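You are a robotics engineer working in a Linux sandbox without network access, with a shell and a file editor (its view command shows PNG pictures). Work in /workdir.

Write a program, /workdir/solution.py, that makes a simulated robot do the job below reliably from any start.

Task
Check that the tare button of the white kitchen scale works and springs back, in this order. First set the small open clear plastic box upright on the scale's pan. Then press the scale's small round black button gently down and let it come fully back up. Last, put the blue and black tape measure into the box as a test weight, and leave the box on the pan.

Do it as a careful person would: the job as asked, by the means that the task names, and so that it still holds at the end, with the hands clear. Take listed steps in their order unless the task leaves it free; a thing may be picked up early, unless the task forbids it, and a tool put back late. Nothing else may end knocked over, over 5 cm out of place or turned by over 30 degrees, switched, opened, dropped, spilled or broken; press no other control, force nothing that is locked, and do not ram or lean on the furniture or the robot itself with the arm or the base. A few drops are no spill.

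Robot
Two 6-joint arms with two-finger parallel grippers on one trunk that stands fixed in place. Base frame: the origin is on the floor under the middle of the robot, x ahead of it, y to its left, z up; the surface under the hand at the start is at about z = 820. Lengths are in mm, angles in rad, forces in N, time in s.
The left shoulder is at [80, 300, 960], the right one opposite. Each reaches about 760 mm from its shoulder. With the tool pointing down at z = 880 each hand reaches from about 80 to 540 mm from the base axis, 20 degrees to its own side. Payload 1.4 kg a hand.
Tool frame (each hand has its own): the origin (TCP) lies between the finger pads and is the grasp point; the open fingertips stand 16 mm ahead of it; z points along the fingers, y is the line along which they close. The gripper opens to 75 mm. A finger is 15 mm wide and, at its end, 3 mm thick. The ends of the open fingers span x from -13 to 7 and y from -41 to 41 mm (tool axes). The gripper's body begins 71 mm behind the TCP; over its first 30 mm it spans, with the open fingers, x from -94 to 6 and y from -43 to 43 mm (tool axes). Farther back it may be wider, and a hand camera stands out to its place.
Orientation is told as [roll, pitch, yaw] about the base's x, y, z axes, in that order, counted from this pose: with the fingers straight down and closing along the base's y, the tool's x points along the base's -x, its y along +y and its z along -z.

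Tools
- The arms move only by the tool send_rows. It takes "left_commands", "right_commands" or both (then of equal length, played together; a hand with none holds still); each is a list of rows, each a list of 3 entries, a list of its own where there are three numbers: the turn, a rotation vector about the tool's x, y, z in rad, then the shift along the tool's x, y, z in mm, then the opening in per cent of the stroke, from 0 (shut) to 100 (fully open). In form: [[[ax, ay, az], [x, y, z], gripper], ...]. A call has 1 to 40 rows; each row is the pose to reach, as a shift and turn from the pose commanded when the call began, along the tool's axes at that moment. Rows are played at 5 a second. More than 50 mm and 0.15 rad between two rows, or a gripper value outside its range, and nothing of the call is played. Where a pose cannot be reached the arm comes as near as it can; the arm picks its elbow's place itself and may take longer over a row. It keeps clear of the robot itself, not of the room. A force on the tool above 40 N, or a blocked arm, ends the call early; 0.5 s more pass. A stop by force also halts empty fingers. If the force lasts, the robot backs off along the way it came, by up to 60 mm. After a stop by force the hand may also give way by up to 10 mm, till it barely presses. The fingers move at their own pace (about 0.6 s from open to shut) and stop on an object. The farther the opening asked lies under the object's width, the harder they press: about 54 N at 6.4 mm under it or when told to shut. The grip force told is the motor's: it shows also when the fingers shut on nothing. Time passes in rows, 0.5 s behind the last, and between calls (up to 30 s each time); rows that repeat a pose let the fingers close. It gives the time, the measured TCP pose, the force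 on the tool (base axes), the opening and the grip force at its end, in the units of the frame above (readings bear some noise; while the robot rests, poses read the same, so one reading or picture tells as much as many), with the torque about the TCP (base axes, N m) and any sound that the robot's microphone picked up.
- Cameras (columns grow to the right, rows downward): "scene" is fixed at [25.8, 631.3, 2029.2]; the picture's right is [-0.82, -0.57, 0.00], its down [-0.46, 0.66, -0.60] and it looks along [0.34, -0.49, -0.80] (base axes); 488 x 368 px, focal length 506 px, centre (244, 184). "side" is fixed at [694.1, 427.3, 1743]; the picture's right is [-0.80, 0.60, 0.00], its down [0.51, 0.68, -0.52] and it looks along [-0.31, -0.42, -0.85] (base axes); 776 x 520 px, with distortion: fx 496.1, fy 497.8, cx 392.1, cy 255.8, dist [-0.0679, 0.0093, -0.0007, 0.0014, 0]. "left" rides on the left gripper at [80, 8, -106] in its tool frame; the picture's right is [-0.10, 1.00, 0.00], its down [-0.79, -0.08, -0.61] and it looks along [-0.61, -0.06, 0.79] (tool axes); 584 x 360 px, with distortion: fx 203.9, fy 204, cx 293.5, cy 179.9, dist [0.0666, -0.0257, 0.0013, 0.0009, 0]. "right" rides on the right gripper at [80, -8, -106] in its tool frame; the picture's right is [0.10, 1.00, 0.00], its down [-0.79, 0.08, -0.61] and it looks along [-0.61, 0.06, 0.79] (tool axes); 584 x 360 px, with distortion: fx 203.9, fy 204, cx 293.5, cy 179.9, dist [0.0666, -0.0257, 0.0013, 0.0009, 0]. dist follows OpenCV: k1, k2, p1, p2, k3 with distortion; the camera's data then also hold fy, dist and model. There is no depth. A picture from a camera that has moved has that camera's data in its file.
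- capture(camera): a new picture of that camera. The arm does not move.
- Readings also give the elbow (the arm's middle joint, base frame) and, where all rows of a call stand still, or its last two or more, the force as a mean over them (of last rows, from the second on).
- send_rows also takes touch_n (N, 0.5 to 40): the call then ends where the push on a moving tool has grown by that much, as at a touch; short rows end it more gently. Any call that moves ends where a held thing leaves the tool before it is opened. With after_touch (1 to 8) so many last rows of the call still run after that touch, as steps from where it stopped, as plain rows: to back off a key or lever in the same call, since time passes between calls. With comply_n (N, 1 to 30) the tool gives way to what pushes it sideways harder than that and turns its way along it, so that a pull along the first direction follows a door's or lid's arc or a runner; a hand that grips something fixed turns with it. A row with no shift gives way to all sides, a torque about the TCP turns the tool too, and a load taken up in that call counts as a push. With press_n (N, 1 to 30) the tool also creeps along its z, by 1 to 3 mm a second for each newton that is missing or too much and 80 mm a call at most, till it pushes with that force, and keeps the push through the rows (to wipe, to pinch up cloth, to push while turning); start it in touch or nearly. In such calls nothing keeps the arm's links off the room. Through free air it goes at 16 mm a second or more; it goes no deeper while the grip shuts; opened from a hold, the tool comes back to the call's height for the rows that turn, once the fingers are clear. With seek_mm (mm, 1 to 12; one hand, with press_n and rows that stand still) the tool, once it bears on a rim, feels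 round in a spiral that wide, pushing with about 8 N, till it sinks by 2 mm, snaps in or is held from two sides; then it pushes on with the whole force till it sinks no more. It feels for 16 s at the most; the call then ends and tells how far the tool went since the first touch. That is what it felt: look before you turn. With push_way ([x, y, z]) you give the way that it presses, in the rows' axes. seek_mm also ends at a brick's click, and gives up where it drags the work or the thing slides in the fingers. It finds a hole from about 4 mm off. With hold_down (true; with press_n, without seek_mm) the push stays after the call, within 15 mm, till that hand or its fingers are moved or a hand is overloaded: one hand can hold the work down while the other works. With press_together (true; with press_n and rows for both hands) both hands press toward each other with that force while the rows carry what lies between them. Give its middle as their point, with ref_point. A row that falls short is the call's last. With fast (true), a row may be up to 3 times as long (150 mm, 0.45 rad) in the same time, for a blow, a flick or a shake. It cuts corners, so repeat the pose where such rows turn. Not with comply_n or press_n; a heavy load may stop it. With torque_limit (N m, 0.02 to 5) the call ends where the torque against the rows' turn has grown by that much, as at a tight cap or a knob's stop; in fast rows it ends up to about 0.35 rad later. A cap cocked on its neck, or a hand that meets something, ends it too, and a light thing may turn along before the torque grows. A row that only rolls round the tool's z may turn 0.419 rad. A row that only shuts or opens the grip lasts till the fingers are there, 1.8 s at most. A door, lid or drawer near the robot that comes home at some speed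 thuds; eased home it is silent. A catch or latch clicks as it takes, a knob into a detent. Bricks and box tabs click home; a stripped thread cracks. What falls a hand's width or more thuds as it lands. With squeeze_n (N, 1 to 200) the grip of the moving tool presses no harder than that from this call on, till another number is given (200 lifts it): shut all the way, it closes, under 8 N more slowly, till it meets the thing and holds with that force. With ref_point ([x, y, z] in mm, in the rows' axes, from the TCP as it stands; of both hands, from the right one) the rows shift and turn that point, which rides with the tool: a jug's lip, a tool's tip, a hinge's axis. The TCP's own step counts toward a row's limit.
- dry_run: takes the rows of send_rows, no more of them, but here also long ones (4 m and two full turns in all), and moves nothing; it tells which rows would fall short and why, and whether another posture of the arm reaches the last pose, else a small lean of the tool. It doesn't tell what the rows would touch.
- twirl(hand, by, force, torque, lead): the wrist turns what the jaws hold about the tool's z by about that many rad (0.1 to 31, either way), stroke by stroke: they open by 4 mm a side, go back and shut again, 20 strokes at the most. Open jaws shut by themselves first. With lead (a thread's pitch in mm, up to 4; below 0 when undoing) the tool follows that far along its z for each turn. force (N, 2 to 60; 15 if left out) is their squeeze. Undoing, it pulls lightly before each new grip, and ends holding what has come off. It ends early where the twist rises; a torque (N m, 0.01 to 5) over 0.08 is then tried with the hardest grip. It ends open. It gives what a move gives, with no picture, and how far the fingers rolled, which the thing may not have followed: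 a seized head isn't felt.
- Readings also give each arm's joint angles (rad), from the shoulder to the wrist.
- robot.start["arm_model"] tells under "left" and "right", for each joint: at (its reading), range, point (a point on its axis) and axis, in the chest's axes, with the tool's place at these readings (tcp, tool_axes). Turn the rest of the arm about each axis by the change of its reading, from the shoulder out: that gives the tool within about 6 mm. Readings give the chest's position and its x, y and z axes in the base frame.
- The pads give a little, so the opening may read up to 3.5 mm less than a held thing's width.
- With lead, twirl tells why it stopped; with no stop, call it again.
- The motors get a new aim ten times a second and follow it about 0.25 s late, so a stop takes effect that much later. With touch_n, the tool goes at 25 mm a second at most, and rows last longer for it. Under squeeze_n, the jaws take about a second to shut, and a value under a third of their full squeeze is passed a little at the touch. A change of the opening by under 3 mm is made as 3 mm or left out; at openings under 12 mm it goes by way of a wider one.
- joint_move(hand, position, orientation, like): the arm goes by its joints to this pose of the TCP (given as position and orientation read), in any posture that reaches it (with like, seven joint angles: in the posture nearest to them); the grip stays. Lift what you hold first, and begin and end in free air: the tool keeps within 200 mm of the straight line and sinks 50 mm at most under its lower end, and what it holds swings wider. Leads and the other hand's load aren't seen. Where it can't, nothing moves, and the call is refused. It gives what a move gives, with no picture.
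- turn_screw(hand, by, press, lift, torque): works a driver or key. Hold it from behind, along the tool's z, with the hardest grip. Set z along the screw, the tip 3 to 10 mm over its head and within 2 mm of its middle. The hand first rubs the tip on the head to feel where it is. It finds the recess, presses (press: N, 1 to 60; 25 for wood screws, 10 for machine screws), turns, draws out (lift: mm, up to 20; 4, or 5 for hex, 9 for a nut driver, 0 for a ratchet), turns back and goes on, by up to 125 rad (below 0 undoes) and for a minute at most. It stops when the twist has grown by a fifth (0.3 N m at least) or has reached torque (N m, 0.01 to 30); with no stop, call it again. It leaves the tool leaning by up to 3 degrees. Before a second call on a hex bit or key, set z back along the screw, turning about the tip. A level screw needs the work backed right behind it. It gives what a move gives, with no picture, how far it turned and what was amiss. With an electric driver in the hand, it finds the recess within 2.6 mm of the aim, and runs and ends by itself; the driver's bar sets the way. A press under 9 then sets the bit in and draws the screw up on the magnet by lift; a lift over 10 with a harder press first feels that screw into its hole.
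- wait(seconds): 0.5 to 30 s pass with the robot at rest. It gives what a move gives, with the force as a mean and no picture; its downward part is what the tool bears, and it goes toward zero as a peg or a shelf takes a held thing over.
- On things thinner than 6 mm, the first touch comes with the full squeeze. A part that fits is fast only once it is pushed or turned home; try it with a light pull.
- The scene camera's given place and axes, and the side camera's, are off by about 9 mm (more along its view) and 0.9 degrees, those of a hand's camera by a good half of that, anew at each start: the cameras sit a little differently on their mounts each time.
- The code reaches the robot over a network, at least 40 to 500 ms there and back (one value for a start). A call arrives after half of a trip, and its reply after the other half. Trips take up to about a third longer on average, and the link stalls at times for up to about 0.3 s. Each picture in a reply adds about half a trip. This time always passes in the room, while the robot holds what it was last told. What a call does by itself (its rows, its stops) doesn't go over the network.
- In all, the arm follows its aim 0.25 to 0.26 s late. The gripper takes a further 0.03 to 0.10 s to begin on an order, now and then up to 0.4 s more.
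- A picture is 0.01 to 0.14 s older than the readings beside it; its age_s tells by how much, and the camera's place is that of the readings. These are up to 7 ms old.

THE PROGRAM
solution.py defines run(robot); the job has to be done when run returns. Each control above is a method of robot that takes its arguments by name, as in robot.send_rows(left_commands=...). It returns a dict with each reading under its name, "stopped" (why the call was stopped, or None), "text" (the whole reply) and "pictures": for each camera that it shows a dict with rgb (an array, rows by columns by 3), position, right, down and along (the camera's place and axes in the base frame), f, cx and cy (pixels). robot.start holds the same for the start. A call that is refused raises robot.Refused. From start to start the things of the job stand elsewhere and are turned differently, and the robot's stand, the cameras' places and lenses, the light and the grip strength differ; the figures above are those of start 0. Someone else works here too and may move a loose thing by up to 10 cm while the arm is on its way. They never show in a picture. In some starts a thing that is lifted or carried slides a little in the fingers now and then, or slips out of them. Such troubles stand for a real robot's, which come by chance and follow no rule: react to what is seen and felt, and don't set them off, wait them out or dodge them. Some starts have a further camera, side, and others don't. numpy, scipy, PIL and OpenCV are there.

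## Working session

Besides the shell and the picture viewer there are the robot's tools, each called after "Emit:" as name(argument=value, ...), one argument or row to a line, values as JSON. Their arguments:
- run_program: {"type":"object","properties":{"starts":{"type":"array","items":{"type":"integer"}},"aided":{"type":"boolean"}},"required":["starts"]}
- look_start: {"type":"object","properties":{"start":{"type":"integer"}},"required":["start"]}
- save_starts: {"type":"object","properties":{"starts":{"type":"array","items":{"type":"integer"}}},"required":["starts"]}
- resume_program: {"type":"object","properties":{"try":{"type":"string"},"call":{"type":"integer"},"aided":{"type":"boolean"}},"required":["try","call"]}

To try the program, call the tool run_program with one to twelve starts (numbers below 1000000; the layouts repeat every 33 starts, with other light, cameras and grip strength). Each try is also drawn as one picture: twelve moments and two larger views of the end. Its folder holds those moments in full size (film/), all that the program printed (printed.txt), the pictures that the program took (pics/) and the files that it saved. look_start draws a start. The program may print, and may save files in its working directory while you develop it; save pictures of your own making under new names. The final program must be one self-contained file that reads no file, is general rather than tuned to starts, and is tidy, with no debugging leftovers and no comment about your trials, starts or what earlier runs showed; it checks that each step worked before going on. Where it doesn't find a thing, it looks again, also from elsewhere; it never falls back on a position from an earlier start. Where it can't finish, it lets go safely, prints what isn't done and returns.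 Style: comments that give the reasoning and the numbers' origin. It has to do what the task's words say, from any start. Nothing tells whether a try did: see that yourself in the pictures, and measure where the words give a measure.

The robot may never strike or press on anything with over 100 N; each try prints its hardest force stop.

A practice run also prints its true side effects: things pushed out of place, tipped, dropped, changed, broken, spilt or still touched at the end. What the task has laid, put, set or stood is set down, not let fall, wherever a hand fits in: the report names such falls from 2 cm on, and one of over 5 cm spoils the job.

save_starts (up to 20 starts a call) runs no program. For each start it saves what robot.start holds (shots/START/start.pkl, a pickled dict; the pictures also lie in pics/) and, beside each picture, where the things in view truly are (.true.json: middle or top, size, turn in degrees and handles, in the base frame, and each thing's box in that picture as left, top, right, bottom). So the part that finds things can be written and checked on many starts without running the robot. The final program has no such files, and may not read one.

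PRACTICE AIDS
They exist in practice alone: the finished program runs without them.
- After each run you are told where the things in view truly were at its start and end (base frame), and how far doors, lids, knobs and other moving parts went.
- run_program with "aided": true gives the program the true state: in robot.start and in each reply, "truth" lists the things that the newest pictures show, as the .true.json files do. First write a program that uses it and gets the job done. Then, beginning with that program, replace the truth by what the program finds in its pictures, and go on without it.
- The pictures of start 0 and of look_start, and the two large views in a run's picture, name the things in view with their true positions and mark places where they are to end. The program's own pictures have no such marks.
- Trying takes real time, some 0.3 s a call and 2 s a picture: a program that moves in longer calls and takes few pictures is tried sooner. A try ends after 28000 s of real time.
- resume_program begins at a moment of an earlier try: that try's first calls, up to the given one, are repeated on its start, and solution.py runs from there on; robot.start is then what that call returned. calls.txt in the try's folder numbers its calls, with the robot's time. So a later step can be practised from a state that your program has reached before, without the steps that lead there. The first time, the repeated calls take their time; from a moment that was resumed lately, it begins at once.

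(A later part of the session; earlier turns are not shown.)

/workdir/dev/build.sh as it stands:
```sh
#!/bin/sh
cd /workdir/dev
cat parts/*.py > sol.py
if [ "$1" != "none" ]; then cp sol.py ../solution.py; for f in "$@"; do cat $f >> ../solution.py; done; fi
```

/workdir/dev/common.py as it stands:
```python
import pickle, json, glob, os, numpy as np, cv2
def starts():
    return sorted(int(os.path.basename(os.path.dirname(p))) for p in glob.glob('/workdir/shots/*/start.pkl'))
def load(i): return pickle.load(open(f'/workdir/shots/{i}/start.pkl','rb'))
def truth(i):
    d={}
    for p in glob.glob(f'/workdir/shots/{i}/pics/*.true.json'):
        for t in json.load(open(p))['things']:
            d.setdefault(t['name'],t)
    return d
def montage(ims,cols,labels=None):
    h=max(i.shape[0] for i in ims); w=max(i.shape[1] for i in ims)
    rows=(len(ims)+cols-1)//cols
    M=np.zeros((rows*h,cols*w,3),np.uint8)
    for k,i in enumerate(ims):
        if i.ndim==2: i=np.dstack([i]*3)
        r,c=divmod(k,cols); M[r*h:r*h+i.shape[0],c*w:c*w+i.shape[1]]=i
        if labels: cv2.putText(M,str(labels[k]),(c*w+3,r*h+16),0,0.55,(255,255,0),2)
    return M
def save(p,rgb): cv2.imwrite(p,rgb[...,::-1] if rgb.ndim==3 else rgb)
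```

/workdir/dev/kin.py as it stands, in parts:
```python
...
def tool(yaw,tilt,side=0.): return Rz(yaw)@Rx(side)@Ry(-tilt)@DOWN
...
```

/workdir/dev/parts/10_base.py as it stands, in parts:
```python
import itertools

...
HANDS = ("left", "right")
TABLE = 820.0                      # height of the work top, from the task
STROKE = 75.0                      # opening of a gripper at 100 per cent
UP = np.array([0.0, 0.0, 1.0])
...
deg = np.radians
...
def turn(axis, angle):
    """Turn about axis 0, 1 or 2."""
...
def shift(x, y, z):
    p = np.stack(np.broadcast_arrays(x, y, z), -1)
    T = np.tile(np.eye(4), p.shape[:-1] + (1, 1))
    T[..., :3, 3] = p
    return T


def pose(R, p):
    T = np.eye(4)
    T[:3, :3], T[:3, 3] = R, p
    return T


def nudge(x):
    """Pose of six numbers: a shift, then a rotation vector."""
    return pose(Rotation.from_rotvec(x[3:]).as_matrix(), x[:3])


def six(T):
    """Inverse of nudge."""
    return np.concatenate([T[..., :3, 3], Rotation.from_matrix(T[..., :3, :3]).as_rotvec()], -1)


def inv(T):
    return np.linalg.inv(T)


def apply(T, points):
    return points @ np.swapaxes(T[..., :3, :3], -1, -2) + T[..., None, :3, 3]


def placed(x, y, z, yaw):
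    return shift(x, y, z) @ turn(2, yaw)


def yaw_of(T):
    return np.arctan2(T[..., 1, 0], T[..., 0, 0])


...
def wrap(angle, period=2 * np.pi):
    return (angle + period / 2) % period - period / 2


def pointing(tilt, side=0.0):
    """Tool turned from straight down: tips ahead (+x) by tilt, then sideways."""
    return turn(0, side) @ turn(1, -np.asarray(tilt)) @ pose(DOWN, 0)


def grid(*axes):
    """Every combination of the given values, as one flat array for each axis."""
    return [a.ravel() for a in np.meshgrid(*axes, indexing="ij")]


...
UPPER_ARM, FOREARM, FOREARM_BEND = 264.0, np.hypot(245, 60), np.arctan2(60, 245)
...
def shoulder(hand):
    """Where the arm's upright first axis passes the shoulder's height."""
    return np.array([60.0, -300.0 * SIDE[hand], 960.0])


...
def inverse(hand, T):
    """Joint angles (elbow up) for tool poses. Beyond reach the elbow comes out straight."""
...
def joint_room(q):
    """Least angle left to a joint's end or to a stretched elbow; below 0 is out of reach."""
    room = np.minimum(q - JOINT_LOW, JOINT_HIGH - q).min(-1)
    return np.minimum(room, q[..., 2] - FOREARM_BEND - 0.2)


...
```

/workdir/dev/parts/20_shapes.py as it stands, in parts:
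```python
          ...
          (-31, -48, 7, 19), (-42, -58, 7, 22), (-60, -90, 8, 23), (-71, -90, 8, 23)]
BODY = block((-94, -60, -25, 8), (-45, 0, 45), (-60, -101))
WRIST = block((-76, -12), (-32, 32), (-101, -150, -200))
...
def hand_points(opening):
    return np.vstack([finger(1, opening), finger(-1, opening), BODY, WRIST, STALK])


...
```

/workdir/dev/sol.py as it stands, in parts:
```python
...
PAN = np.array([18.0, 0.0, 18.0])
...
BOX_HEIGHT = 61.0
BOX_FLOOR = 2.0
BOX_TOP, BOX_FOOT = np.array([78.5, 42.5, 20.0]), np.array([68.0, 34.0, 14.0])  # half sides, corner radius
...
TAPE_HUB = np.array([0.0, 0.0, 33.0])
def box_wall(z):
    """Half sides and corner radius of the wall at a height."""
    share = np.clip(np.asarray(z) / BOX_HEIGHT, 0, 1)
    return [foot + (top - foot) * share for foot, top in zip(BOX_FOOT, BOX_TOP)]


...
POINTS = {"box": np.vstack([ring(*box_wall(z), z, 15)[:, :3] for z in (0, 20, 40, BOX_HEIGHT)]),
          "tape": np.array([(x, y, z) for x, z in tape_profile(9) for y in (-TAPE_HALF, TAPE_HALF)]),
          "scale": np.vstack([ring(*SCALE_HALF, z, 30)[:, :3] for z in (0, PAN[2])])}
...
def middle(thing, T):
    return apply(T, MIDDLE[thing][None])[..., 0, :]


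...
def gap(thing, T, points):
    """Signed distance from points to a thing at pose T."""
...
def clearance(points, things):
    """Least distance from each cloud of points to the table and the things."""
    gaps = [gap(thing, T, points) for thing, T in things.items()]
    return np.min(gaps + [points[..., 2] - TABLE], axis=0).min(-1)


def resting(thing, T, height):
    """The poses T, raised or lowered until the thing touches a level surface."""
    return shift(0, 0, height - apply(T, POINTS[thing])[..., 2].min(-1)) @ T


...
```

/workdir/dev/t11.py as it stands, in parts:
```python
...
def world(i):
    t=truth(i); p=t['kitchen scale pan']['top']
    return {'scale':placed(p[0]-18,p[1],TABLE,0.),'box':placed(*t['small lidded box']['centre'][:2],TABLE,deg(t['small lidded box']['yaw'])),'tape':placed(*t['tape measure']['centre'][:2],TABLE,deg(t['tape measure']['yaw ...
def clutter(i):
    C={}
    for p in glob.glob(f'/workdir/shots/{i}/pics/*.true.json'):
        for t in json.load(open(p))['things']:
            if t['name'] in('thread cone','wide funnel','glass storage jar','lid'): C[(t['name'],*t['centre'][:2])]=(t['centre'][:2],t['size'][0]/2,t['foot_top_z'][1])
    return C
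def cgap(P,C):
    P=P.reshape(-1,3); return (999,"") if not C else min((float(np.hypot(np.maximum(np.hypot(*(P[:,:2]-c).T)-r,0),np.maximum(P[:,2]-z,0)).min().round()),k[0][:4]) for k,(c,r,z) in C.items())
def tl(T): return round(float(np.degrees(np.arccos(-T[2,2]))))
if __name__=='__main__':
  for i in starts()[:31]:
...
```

View /workdir/dev/z.png

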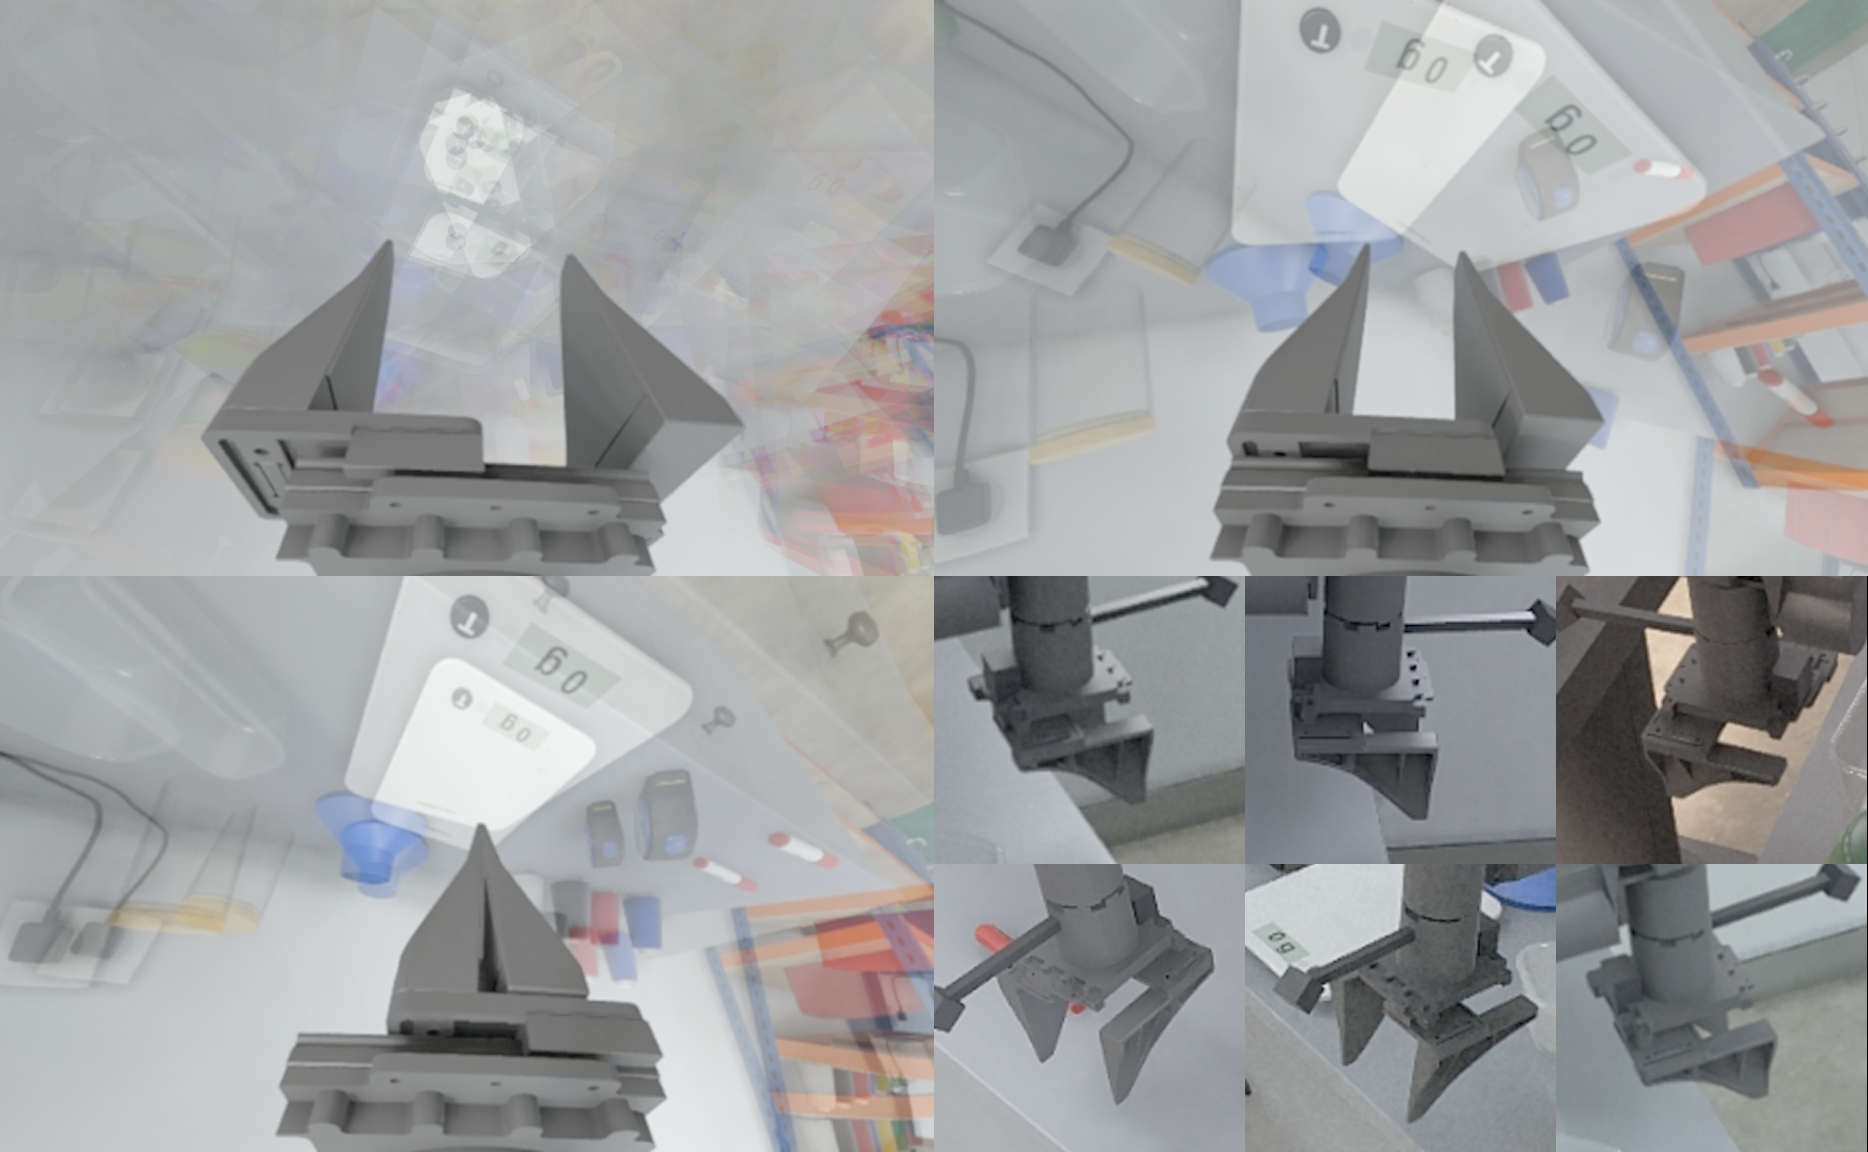

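```bash
cd /workdir/dev; cat > parts/50_plans.py <<'E'
# ---------------------------------------------------------------- plans
# Pointing straight down a hand reaches some 450 mm from its shoulder, and each
# 10 degrees of tilt add 45 mm. So grips and placings are chosen by search, by a
# cost in which 1 stands for "noticeably worse".

CLUTTER = 150.0                          # what stands about on the top is lower than this
OPEN = {"box": 50.0, "tape": STROKE}     # opening on the way to a grip
LET_GO = {"box": 26.0, "tape": 41.0}     # just enough to come free, also between the box's walls
HOVER = 65.0                             # this far above a grip the fingertips clear the thing by 30 mm
CARRY_GAP = 22.0                         # the arm may sag by a centimetre
RISE = {"box": HOVER, "tape": BOX_HEIGHT + CARRY_GAP}
TILTS = deg(np.arange(-10, 66, 5))

Plan = collections.namedtuple("Plan", "cost hand tool held goal")  # held: the tool's pose in the thing's frame
NO_PLAN = Plan(np.inf, None, None, None, None)


def reach_cost(hand, tools, rise):
    """Cost of standing at tool poses and of going straight up from them."""
    room = np.minimum(*(joint_room(inverse(hand, shift(0, 0, z) @ tools)) for z in (-5, rise)))
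    return tight_cost(room, 0.05, 0.35)


def tight_cost(room, least, ample):
    return np.where(room > least, 2 * (np.maximum(ample - room, 0) / (ample - least)) ** 2, np.inf)


def overhang_cost(points, edge):
    """Cost of low parts of the hand that reach out past x = edge, where other things may stand."""
    return (np.minimum(points[..., 0] - edge, TABLE + CLUTTER - points[..., 2]).max(-1).clip(0) / 25) ** 2


def cheapest(cost, count):
    """Indices of the lowest finite costs."""
    return np.unravel_index(np.argsort(cost, axis=None)[:min(np.isfinite(cost).sum(), count)], cost.shape)


def others(things, thing):
    return {name: T for name, T in things.items() if name != thing}


def box_grips():
    """Pinches of a wall, square to its slope, 16 mm under the rim: as aimed, as held, and their cost."""
    wall, along, flip, tilt = grid(np.arange(4), np.linspace(-1, 1, 5), [0, np.pi], TILTS)
    axis = 1 - wall % 2
    z = BOX_HEIGHT - 16
    out = np.array(box_wall(z))[axis]
    slope = np.arctan2((BOX_TOP - BOX_FOOT)[axis], BOX_HEIGHT)
    # A tilted finger lies across the wall from 16 mm ahead of the TCP to where it passes the rim.
    straight = (BOX_TOP - BOX_TOP[2])[1 - axis] - 10 - 14 * np.abs(np.tan(tilt))
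    x = along * straight.clip(0) + np.cos(flip) * 4 * np.tan(tilt)
    grips = turn(2, wall * np.pi / 2) @ shift(x, out, z) @ turn(0, -slope) @ turn(2, flip) @ pointing(tilt)
    return grips, grips, 0.3 * (1 - axis) + 0.3 * along ** 2 + ((tilt - deg(25)) / deg(35)) ** 2


def tape_grips():
    """Grips of both faces, above the middle of weight. Fingers that come in askew right the case between them."""
    flip, tilt, side = grid([0, np.pi], TILTS, deg(np.arange(-30, 31, 10)))
    at = shift(*TAPE_HUB) @ turn(2, flip)
    held = at @ shift(0, 0, 30 - 16 * np.cos(tilt)) @ pointing(tilt)  # the tips at the height of the hub or above
    return at @ turn(0, side) @ inv(at) @ held, held, (side / deg(14)) ** 2 + ((tilt - deg(20)) / deg(40)) ** 2


GRIPS = {"box": box_grips(), "tape": tape_grips()}


def box_goals(things):
    """The box on the pan, turned any way, and off its middle only where the arm needs it.

    The cost includes that of then bringing the tape measure into it.
    """
    pan = things["scale"] @ shift(*PAN)
    yaws = deg(np.arange(0, 180, 10))
    x, y, flip, k = grid([0, -10], [-10, 0, 10], [0, np.pi], np.arange(len(yaws)))
    cost = (x ** 2 + y ** 2) / 10 ** 2
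    if "tape" in things:
        cost += np.array([min(plan_move("tape", {**things, "box": pan @ turn(2, a)}).cost, 40) for a in yaws])[k]
    return pan @ placed(x, y, 0, flip + yaws[k]), cost


def tape_goals(things):
    """The tape measure in the box, about in line with it. Set on a corner it rocks onto its foot."""
    x, flip, skew, pitch = grid([-30, -15, 0, 15, 30], [0, np.pi], deg([-12, -6, 0, 6, 12]), deg([-16, -8, 0, 8, 16]))
    goals = things["box"] @ resting("tape", placed(x, 0, 0, flip + skew) @ turn(1, pitch), BOX_FLOOR)
    room = gap("box", things["box"], apply(goals, POINTS["tape"])).min(-1)
    return goals, (x / 25) ** 2 + (skew / deg(12)) ** 2 + (pitch / deg(7)) ** 2 + tight_cost(room, 1, 10)


GOALS = {"box": box_goals, "tape": tape_goals}


def plan_move(thing, things, hands=HANDS):
    """The cheapest way to take a thing and bring it to its place."""
    aimed, held, cost = GRIPS[thing]
    at, goals = things[thing], GOALS[thing](things)
    tools = at @ aimed
    points = apply(tools, hand_points(OPEN[thing]))
    cost = (cost + tight_cost(clearance(points, others(things, thing)), 8, 25)
            + tight_cost(gap(thing, at, points).min(-1), 3, 8)
            + overhang_cost(points, apply(at, POINTS[thing])[:, 0].max()))
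    return min((plan_placing(thing, things, hand, tools, held, cost + reach_cost(hand, tools, HOVER), goals)
                for hand in hands), key=lambda plan: plan.cost)


def plan_placing(thing, things, hand, tools, held, cost, goals):
    """The cheapest pair of one of these grips and one of the goals."""
    usable, = cheapest(cost, 80)
    goals, goal_cost = (part[np.isfinite(goals[1])] for part in goals)
    puts = goals @ held[usable, None]
    spin = wrap(yaw_of(goals) - yaw_of(tools @ inv(held))[usable, None])
    cost = cost[usable, None] + goal_cost + (spin / deg(120)) ** 2 + reach_cost(hand, puts, RISE[thing])
    i, j = cheapest(cost, 400)
    room = clearance(apply(puts[i, j], hand_points(LET_GO[thing])), others(things, thing))
    cost = cost[i, j] + tight_cost(room, 0, 7 if thing == "tape" else 20)
    for k in cheapest(cost, 20)[0]:
        plan = Plan(cost[k], hand, tools[usable[i[k]]], held[usable[i[k]]], goals[j[k]])
        joints = inverse(hand, carry_way(thing, things, plan))
        if joint_room(joints).min() > 0 and np.abs(np.diff(joints, axis=0)).max() < 1:
            return plan
    return NO_PLAN


def carry_way(thing, things, plan):
    """Tool poses that carry a thing to above its goal, no higher than is needed.

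    Other things stand behind the scale, so it is first drawn in to the goal's
    distance, and turned only then.
    """
    start = plan.tool @ inv(plan.held)
    a, b = start[:3, 3], plan.goal[:3, 3]
    corner = np.array([min(a[0], b[0]), a[1], a[2]])
    way = [pose(start[:3, :3], p) for p in np.linspace(a, corner, int((a[0] - corner[0]) / 20) + 1)]
    spin = six(inv(start) @ plan.goal) * [0, 0, 0, 1, 1, 1]
    steps = int(max(np.linalg.norm(b - corner) / 20, np.linalg.norm(spin) / 0.07)) + 1
    way += [pose((start @ nudge(spin * s))[:3, :3], corner + (b - corner) * s) for s in np.linspace(0, 1, steps + 1)[1:]]
    way = within_reach(plan.hand, np.array(way) @ plan.held) @ inv(plan.held)
    points = apply(way, POINTS[thing]) * [1, 1, 0]
    floor = np.full(len(way), TABLE + 10.0)  # something flat may lie on the way
    for name, T in others(things, thing).items():
        near = gap(name, T, points + UP * (middle(name, T)[2] - 5)).min(-1) < 30
        floor[near] = np.maximum(floor[near], apply(T, POINTS[name])[:, 2].max())
    # It rises in good time, by 20 mm a step, and stays up.
    index = np.arange(len(way))
    floor = (floor - 20 * (index - index[:, None]).clip(0)).max(1)
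    return resting(thing, way, floor + CARRY_GAP) @ plan.held


def within_reach(hand, tools):
    """Tilts each tool outward about its TCP, as far as the elbow needs it."""
    out = tools[:, :3, 3] - shoulder(hand)
    at = placed(*tools[:, :3, 3].T, np.arctan2(out[:, 1], out[:, 0]))
    tilted = at @ turn(1, -deg(np.arange(30)))[:, None] @ inv(at) @ tools
    bent = inverse(hand, tilted)[..., 2] > FOREARM_BEND + 0.25
    return tilted[bent.argmax(0), np.arange(len(tools))]


E
sed -i 's/^import itertools/import collections\nimport itertools/' parts/10_base.py
sed -i 's/BODY = block((-94, -60, -25, 8), (-45, 0, 45), (-60, -101))/BODY = block((-94, -60, -25, 8), (-45, 0, 45), (-58, -101))/' parts/20_shapes.py
./build.sh none; python - <<'E'
import re
s=open('t11.py').read(); s=s[:s.index("if __name__")]
s+='''
def show(th,W,C):
    p=plan_move(th,W)
    if p.hand is None: return None,f'{th} NO PLAN'
    way=carry_way(th,W,p); put=p.goal@p.held; ref=W['scale']@shift(*PAN) if th=='box' else W['box']
    return p,f"{th} {p.cost:.1f} {p.hand[0]} tilt {tl(p.tool)}/{tl(put)} side {np.degrees(np.arcsin(p.tool[2,1])):.0f} at {p.held[:2,3].round()} yaw {np.degrees(wrap(yaw_of(p.goal),np.pi)):.0f} spin {np.degrees(wrap(yaw_of(p.goal)-yaw_of(W[th]))):.0f} off {(inv(ref)@p.goal)[:2,3].round()} gap {cgap(apply(way@inv(p.held),POINTS[th]),C)[0]:.0f} {cgap(apply(np.concatenate([way,[p.tool,put]]),hand_points(OPEN[th])),C)[0]:.0f}"
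if __name__=='__main__':
  for i in starts()[:31]:
    W=world(i); C=clutter(i); t0=time.time()
    p,s=show('box',W,C)
    if p: W['box']=p.goal; s+=' | '+show('tape',W,C)[1]
    print(i,s,f'{time.time()-t0:.1f}')
'''
open('t11.py','w').write(s)
E
python t11.py
```

```text
0 box 2.0 r tilt 41/41 side -8 at [ 15. -40.] yaw -80 spin 31 off [0. 0.] gap 60 99 | tape 1.7 l tilt 41/40 side 10 at [0. 0.] yaw -80 spin -5 off [0. 0.] gap 91 64 0.5
1 box 0.7 r tilt 41/41 side -8 at [ -3. -40.] yaw 20 spin -35 off [0. 0.] gap 29 97 | tape 0.4 l tilt 40/40 side 0 at [0. 0.] yaw 20 spin 11 off [0. 0.] gap 80 78 0.3
2 box 2.7 r tilt 36/36 side -8 at [-17.  40.] yaw 50 spin 0 off [0. 0.] gap 42 119 | tape 2.6 r tilt 56/55 side -10 at [0. 0.] yaw 50 spin 5 off [0. 0.] gap 89 68 0.3
3 box 5.8 r tilt 56/56 side -10 at [76. -6.] yaw -30 spin 48 off [-10.   0.] gap 217 246 | tape 2.4 l tilt 60/60 side 0 at [0. 0.] yaw -30 spin -64 off [15.  0.] gap 114 116 0.2
4 box 3.2 r tilt 36/36 side 8 at [  3. -40.] yaw -30 spin -28 off [0. 0.] gap 29 80 | tape 3.1 l tilt 31/30 side 10 at [0. 0.] yaw -30 spin 67 off [0. 0.] gap 80 86 0.4
5 box 1.0 r tilt 46/46 side 8 at [-4. 40.] yaw -10 spin -56 off [0. 0.] gap 33 86 | tape 0.3 l tilt 40/40 side 0 at [0. 0.] yaw -10 spin -13 off [-0.  0.] gap 82 99 0.5
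6 box 2.0 r tilt 36/36 side 8 at [17. 40.] yaw -30 spin 29 off [0. 0.] gap 999 999 | tape 1.8 l tilt 51/50 side 10 at [0. 0.] yaw -30 spin 40 off [0. 0.] gap 999 999 0.3
7 box 0.5 r tilt 26/26 side 8 at [-2. 40.] yaw -40 spin -14 off [0. 0.] gap 272 316 | tape 0.5 l tilt 40/40 side 0 at [0. 0.] yaw -40 spin -8 off [0. 0.] gap 134 111 0.3
8 box 2.6 r tilt 50/50 side -8 at [-11.  40.] yaw 30 spin -59 off [0. 0.] gap 34 111 | tape 1.8 l tilt 51/50 side -10 at [0. 0.] yaw 30 spin -40 off [0. 0.] gap 82 73 0.5
9 box 2.6 r tilt 50/50 side 8 at [11. 40.] yaw 0 spin 26 off [0. 0.] gap 157 239 | tape 2.0 l tilt 46/45 side -10 at [0. 0.] yaw 0 spin -72 off [0. 0.] gap 195 196 0.4
10 box 1.6 r tilt 31/31 side 8 at [  2. -40.] yaw -30 spin -48 off [0. 0.] gap 34 94 | tape 1.4 l tilt 51/50 side 10 at [0. 0.] yaw -30 spin 26 off [0. 0.] gap 80 88 0.5
11 box 0.7 r tilt 41/41 side 8 at [-15. -40.] yaw 0 spin -5 off [0. 0.] gap 35 108 | tape 0.4 l tilt 35/35 side 0 at [0. 0.] yaw 0 spin 26 off [0. 0.] gap 58 35 0.3
12 box 0.8 r tilt 36/36 side -8 at [ 3. 40.] yaw -70 spin 24 off [0. 0.] gap 50 100 | tape 0.5 l tilt 35/35 side 0 at [0. 0.] yaw -70 spin -67 off [0. 0.] gap 86 64 0.4
13 box 3.3 r tilt 36/36 side 8 at [  3. -40.] yaw -40 spin -38 off [0. 0.] gap 32 99 | tape 3.1 l tilt 56/55 side 10 at [0. 0.] yaw -40 spin 45 off [0. 0.] gap 79 81 0.5
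14 box 3.3 r tilt 31/31 side 8 at [-2. 40.] yaw -40 spin -12 off [0. 0.] gap 32 86 | tape 3.2 l tilt 51/50 side 10 at [0. 0.] yaw -40 spin 48 off [0. 0.] gap 79 82 0.3
15 box 3.1 r tilt 36/36 side 8 at [-17. -40.] yaw -10 spin -40 off [0. 0.] gap 32 110 | tape 2.8 l tilt 27/25 side 10 at [0. 0.] yaw -10 spin 79 off [0. 0.] gap 82 92 0.5
17 box 5.1 r tilt 41/41 side 8 at [-15. -40.] yaw 30 spin 68 off [0. 0.] gap 999 999 | tape 4.5 r tilt 53/50 side -20 at [0. 0.] yaw 30 spin -31 off [0. 0.] gap 999 999 0.2
18 box 2.1 r tilt 36/36 side 8 at [  3. -40.] yaw -30 spin -53 off [0. 0.] gap 29 96 | tape 1.9 l tilt 36/35 side 10 at [0. 0.] yaw -30 spin 47 off [-0.  0.] gap 80 88 0.5
19 box 1.0 r tilt 26/26 side 8 at [-2. 40.] yaw -20 spin 17 off [0. 0.] gap 274 324 | tape 0.9 l tilt 55/55 side 0 at [0. 0.] yaw -20 spin -12 off [-0.  0.] gap 178 182 0.4
20 box 1.1 r tilt 26/26 side 8 at [-2. 40.] yaw -20 spin 52 off [0. 0.] gap 258 308 | tape 0.9 l tilt 41/40 side -10 at [0. 0.] yaw -20 spin -20 off [0. 0.] gap 259 246 0.4
21 box 1.7 r tilt 26/26 side -8 at [ -2. -40.] yaw 40 spin 48 off [0. 0.] gap 299 303 | tape 1.5 r tilt 41/40 side -10 at [0. 0.] yaw 40 spin -20 off [0. 0.] gap 260 261 0.4
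22 box 0.7 r tilt 36/36 side 8 at [-3. 40.] yaw -30 spin 30 off [0. 0.] gap 223 277 | tape 0.5 l tilt 45/45 side 0 at [0. 0.] yaw -30 spin -14 off [0. 0.] gap 236 225 0.5
23 box 2.2 r tilt 41/41 side 10 at [76.  3.] yaw -60 spin 68 off [0. 0.] gap 180 208 | tape 1.4 l tilt 51/50 side 10 at [0. 0.] yaw -60 spin -2 off [0. 0.] gap 22 29 0.3
24 box 1.8 r tilt 27/27 side -10 at [76. -2.] yaw 0 spin 75 off [0. 0.] gap 35 146 | tape 1.1 l tilt 41/40 side -10 at [0. 0.] yaw -0 spin -42 off [0. 0.] gap 58 64 0.3
25 box 2.2 r tilt 41/41 side 8 at [-3. 40.] yaw -40 spin 53 off [0. 0.] gap 242 291 | tape 1.8 l tilt 46/45 side 10 at [0. 0.] yaw -40 spin 35 off [0. 0.] gap 263 231 0.4
26 box 1.7 r tilt 46/46 side 8 at [-13. -40.] yaw -10 spin -65 off [0. 0.] gap 142 146 | tape 0.9 l tilt 55/55 side 0 at [0. 0.] yaw -10 spin -5 off [0. 0.] gap 215 217 0.5
27 box 1.3 r tilt 46/46 side -8 at [ -4. -40.] yaw 50 spin 13 off [0. 0.] gap 27 90 | tape 1.0 r tilt 55/55 side 0 at [0. 0.] yaw 50 spin 22 off [0. 0.] gap 193 191 0.4
29 box 1.8 r tilt 31/31 side 8 at [  2. -40.] yaw -30 spin 49 off [0. 0.] gap 30 94 | tape 1.5 l tilt 41/40 side 10 at [0. 0.] yaw -30 spin 36 off [0. 0.] gap 80 89 0.4
30 box 1.3 r tilt 41/41 side 8 at [15. 40.] yaw -10 spin -15 off [0. 0.] gap 80 140 | tape 1.0 l tilt 55/55 side 0 at [0. 0.] yaw -10 spin -32 off [0. 0.] gap 215 217 0.4
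31 box 2.1 r tilt 41/41 side -8 at [ 3. 40.] yaw -80 spin 9 off [0. 0.] gap 35 81 | tape 1.8 l tilt 41/40 side 10 at [0. 0.] yaw -80 spin -1 off [0. 0.] gap 91 64 0.5
32 box 2.3 r tilt 36/36 side 8 at [17. 40.] yaw -30 spin -35 off [0. 0.] gap 337 382 | tape 2.0 l tilt 60/60 side 0 at [0. 0.] yaw -30 spin -31 off [0. 0.] gap 233 238 0.4
```

```bash
cd /workdir/dev; df -h /workdir | tail -1; cat ../runs/004_start0/calls.txt | head -12 | cut -c1-250; python - <<'E'
import pickle
L=pickle.load(open('../runs/004_start0/log.pkl','rb'))
print(L[3][1]['text']); print(L[3][1].keys()); print(L[3][2]['text']); print({k:v for k,v in L[3][2]['pictures']['right'].items() if k!='rgb'}); print(L[3][2]['truth'][:3])
E
```

```text
/dev/vda        252G  2.1G   80G   3% /
1 2.0 s send_rows
2 4.0 s send_rows
3 7.5 s send_rows
4 10.9 s send_rows
5 11.0 s capture
6 14.9 s send_rows
7 15.1 s capture
8 16.9 s send_rows
9 17.0 s capture
10 18.9 s send_rows
11 19.0 s capture
12 20.5 s send_rows
t: 16.9
left_position: [232.3, 520.5, 1019.3]
left_orientation: [-0.007, -0.204, 0.901]
left_force: [1.8, 1.5, 1.7]
left_ft_torque: [0.02, 0.06, 0.02]
left_gripper_width: 74.9
left_grip_force: 0.0
left_joint angles: [-0.911, 0.019, 0.0, 1.634, 1.285, 1.562, -0.01]
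left_elbow: [74.9, 320.0, 1224.1]
right_position: [427.6, -143.1, 999.9]
right_orientation: [0.004, -0.136, 0.403]
right_force: [-4.8, -2.8, -2.9]
right_ft_torque: [0.01, -0.02, -0.05]
right_gripper_width: 74.9
right_grip_force: 0.1
right_joint angles: [0.401, 0.59, 0.0, 0.963, 1.452, 1.567, 0.0]
right_elbow: [213.0, -235.2, 1178.9]
right joints allow a turn about the tool's z of: [2.094, -2.094]
chest position: [-0.0, -0.1, 960.1]
chest axes: [[1.0, 0.0, 0.0], [0.0, 1.0, 0.0], [0.0, 0.0, 1.0]]
dict_keys(['stopped', 'text', 't', 'left_position', 'left_orientation', 'left_force', 'left_ft_torque', 'left_gripper_width', 'left_grip_force', 'left_joint angles', 'left_elbow', 'right_position', 'right_orientation', 'right_force', 'right_ft_torque', 'right_gripper_width', 'right_grip_force', 'right_joint angles', 'right_elbow', "right joints allow a turn about the tool's z of", 'chest position', 'chest axes', 'truth', 'pictures'])
taken
{'position': array([ 344.9, -186.2, 1094.7]), 'right': array([-0.4801,  0.8771, -0.0125]), 'down': array([0.6096, 0.3438, 0.7142]), 'along': array([ 0.6307,  0.3353, -0.6998]), 'f': 203.9, 'cx': 293.5, 'cy': 179.9, 'fy': 204.0, 'dist': array([ 0.0666, -0.0257,  0.0013,  0.0009,  0.    ]), 'model': 'radial', 'age_s': 0.045}
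[{'name': 'small lidded box', 'centre': [534.0, -248.0, 850.0], 'size': [162.0, 90.0, 61.0], 'yaw': -111.0, 'tilt': 0, 'foot_top_z': [820.0, 881.0]}, {'name': 'kitchen scale pan', 'top': [525.0, 70.0, 838.0], 'size': [146.0, 140.0], 'yaw': -90.0}, {'name': 'kitchen scale tare button', 'centre': [421.0, 15.0, 839.0], 'handles': [[421.0, 15.0, 841.0]], 'moves': 'slides', 'axis': [0.0, 0.0, -1.0], 'now': -0.0, 'shut_open': [0.0, 2.0]}]
```

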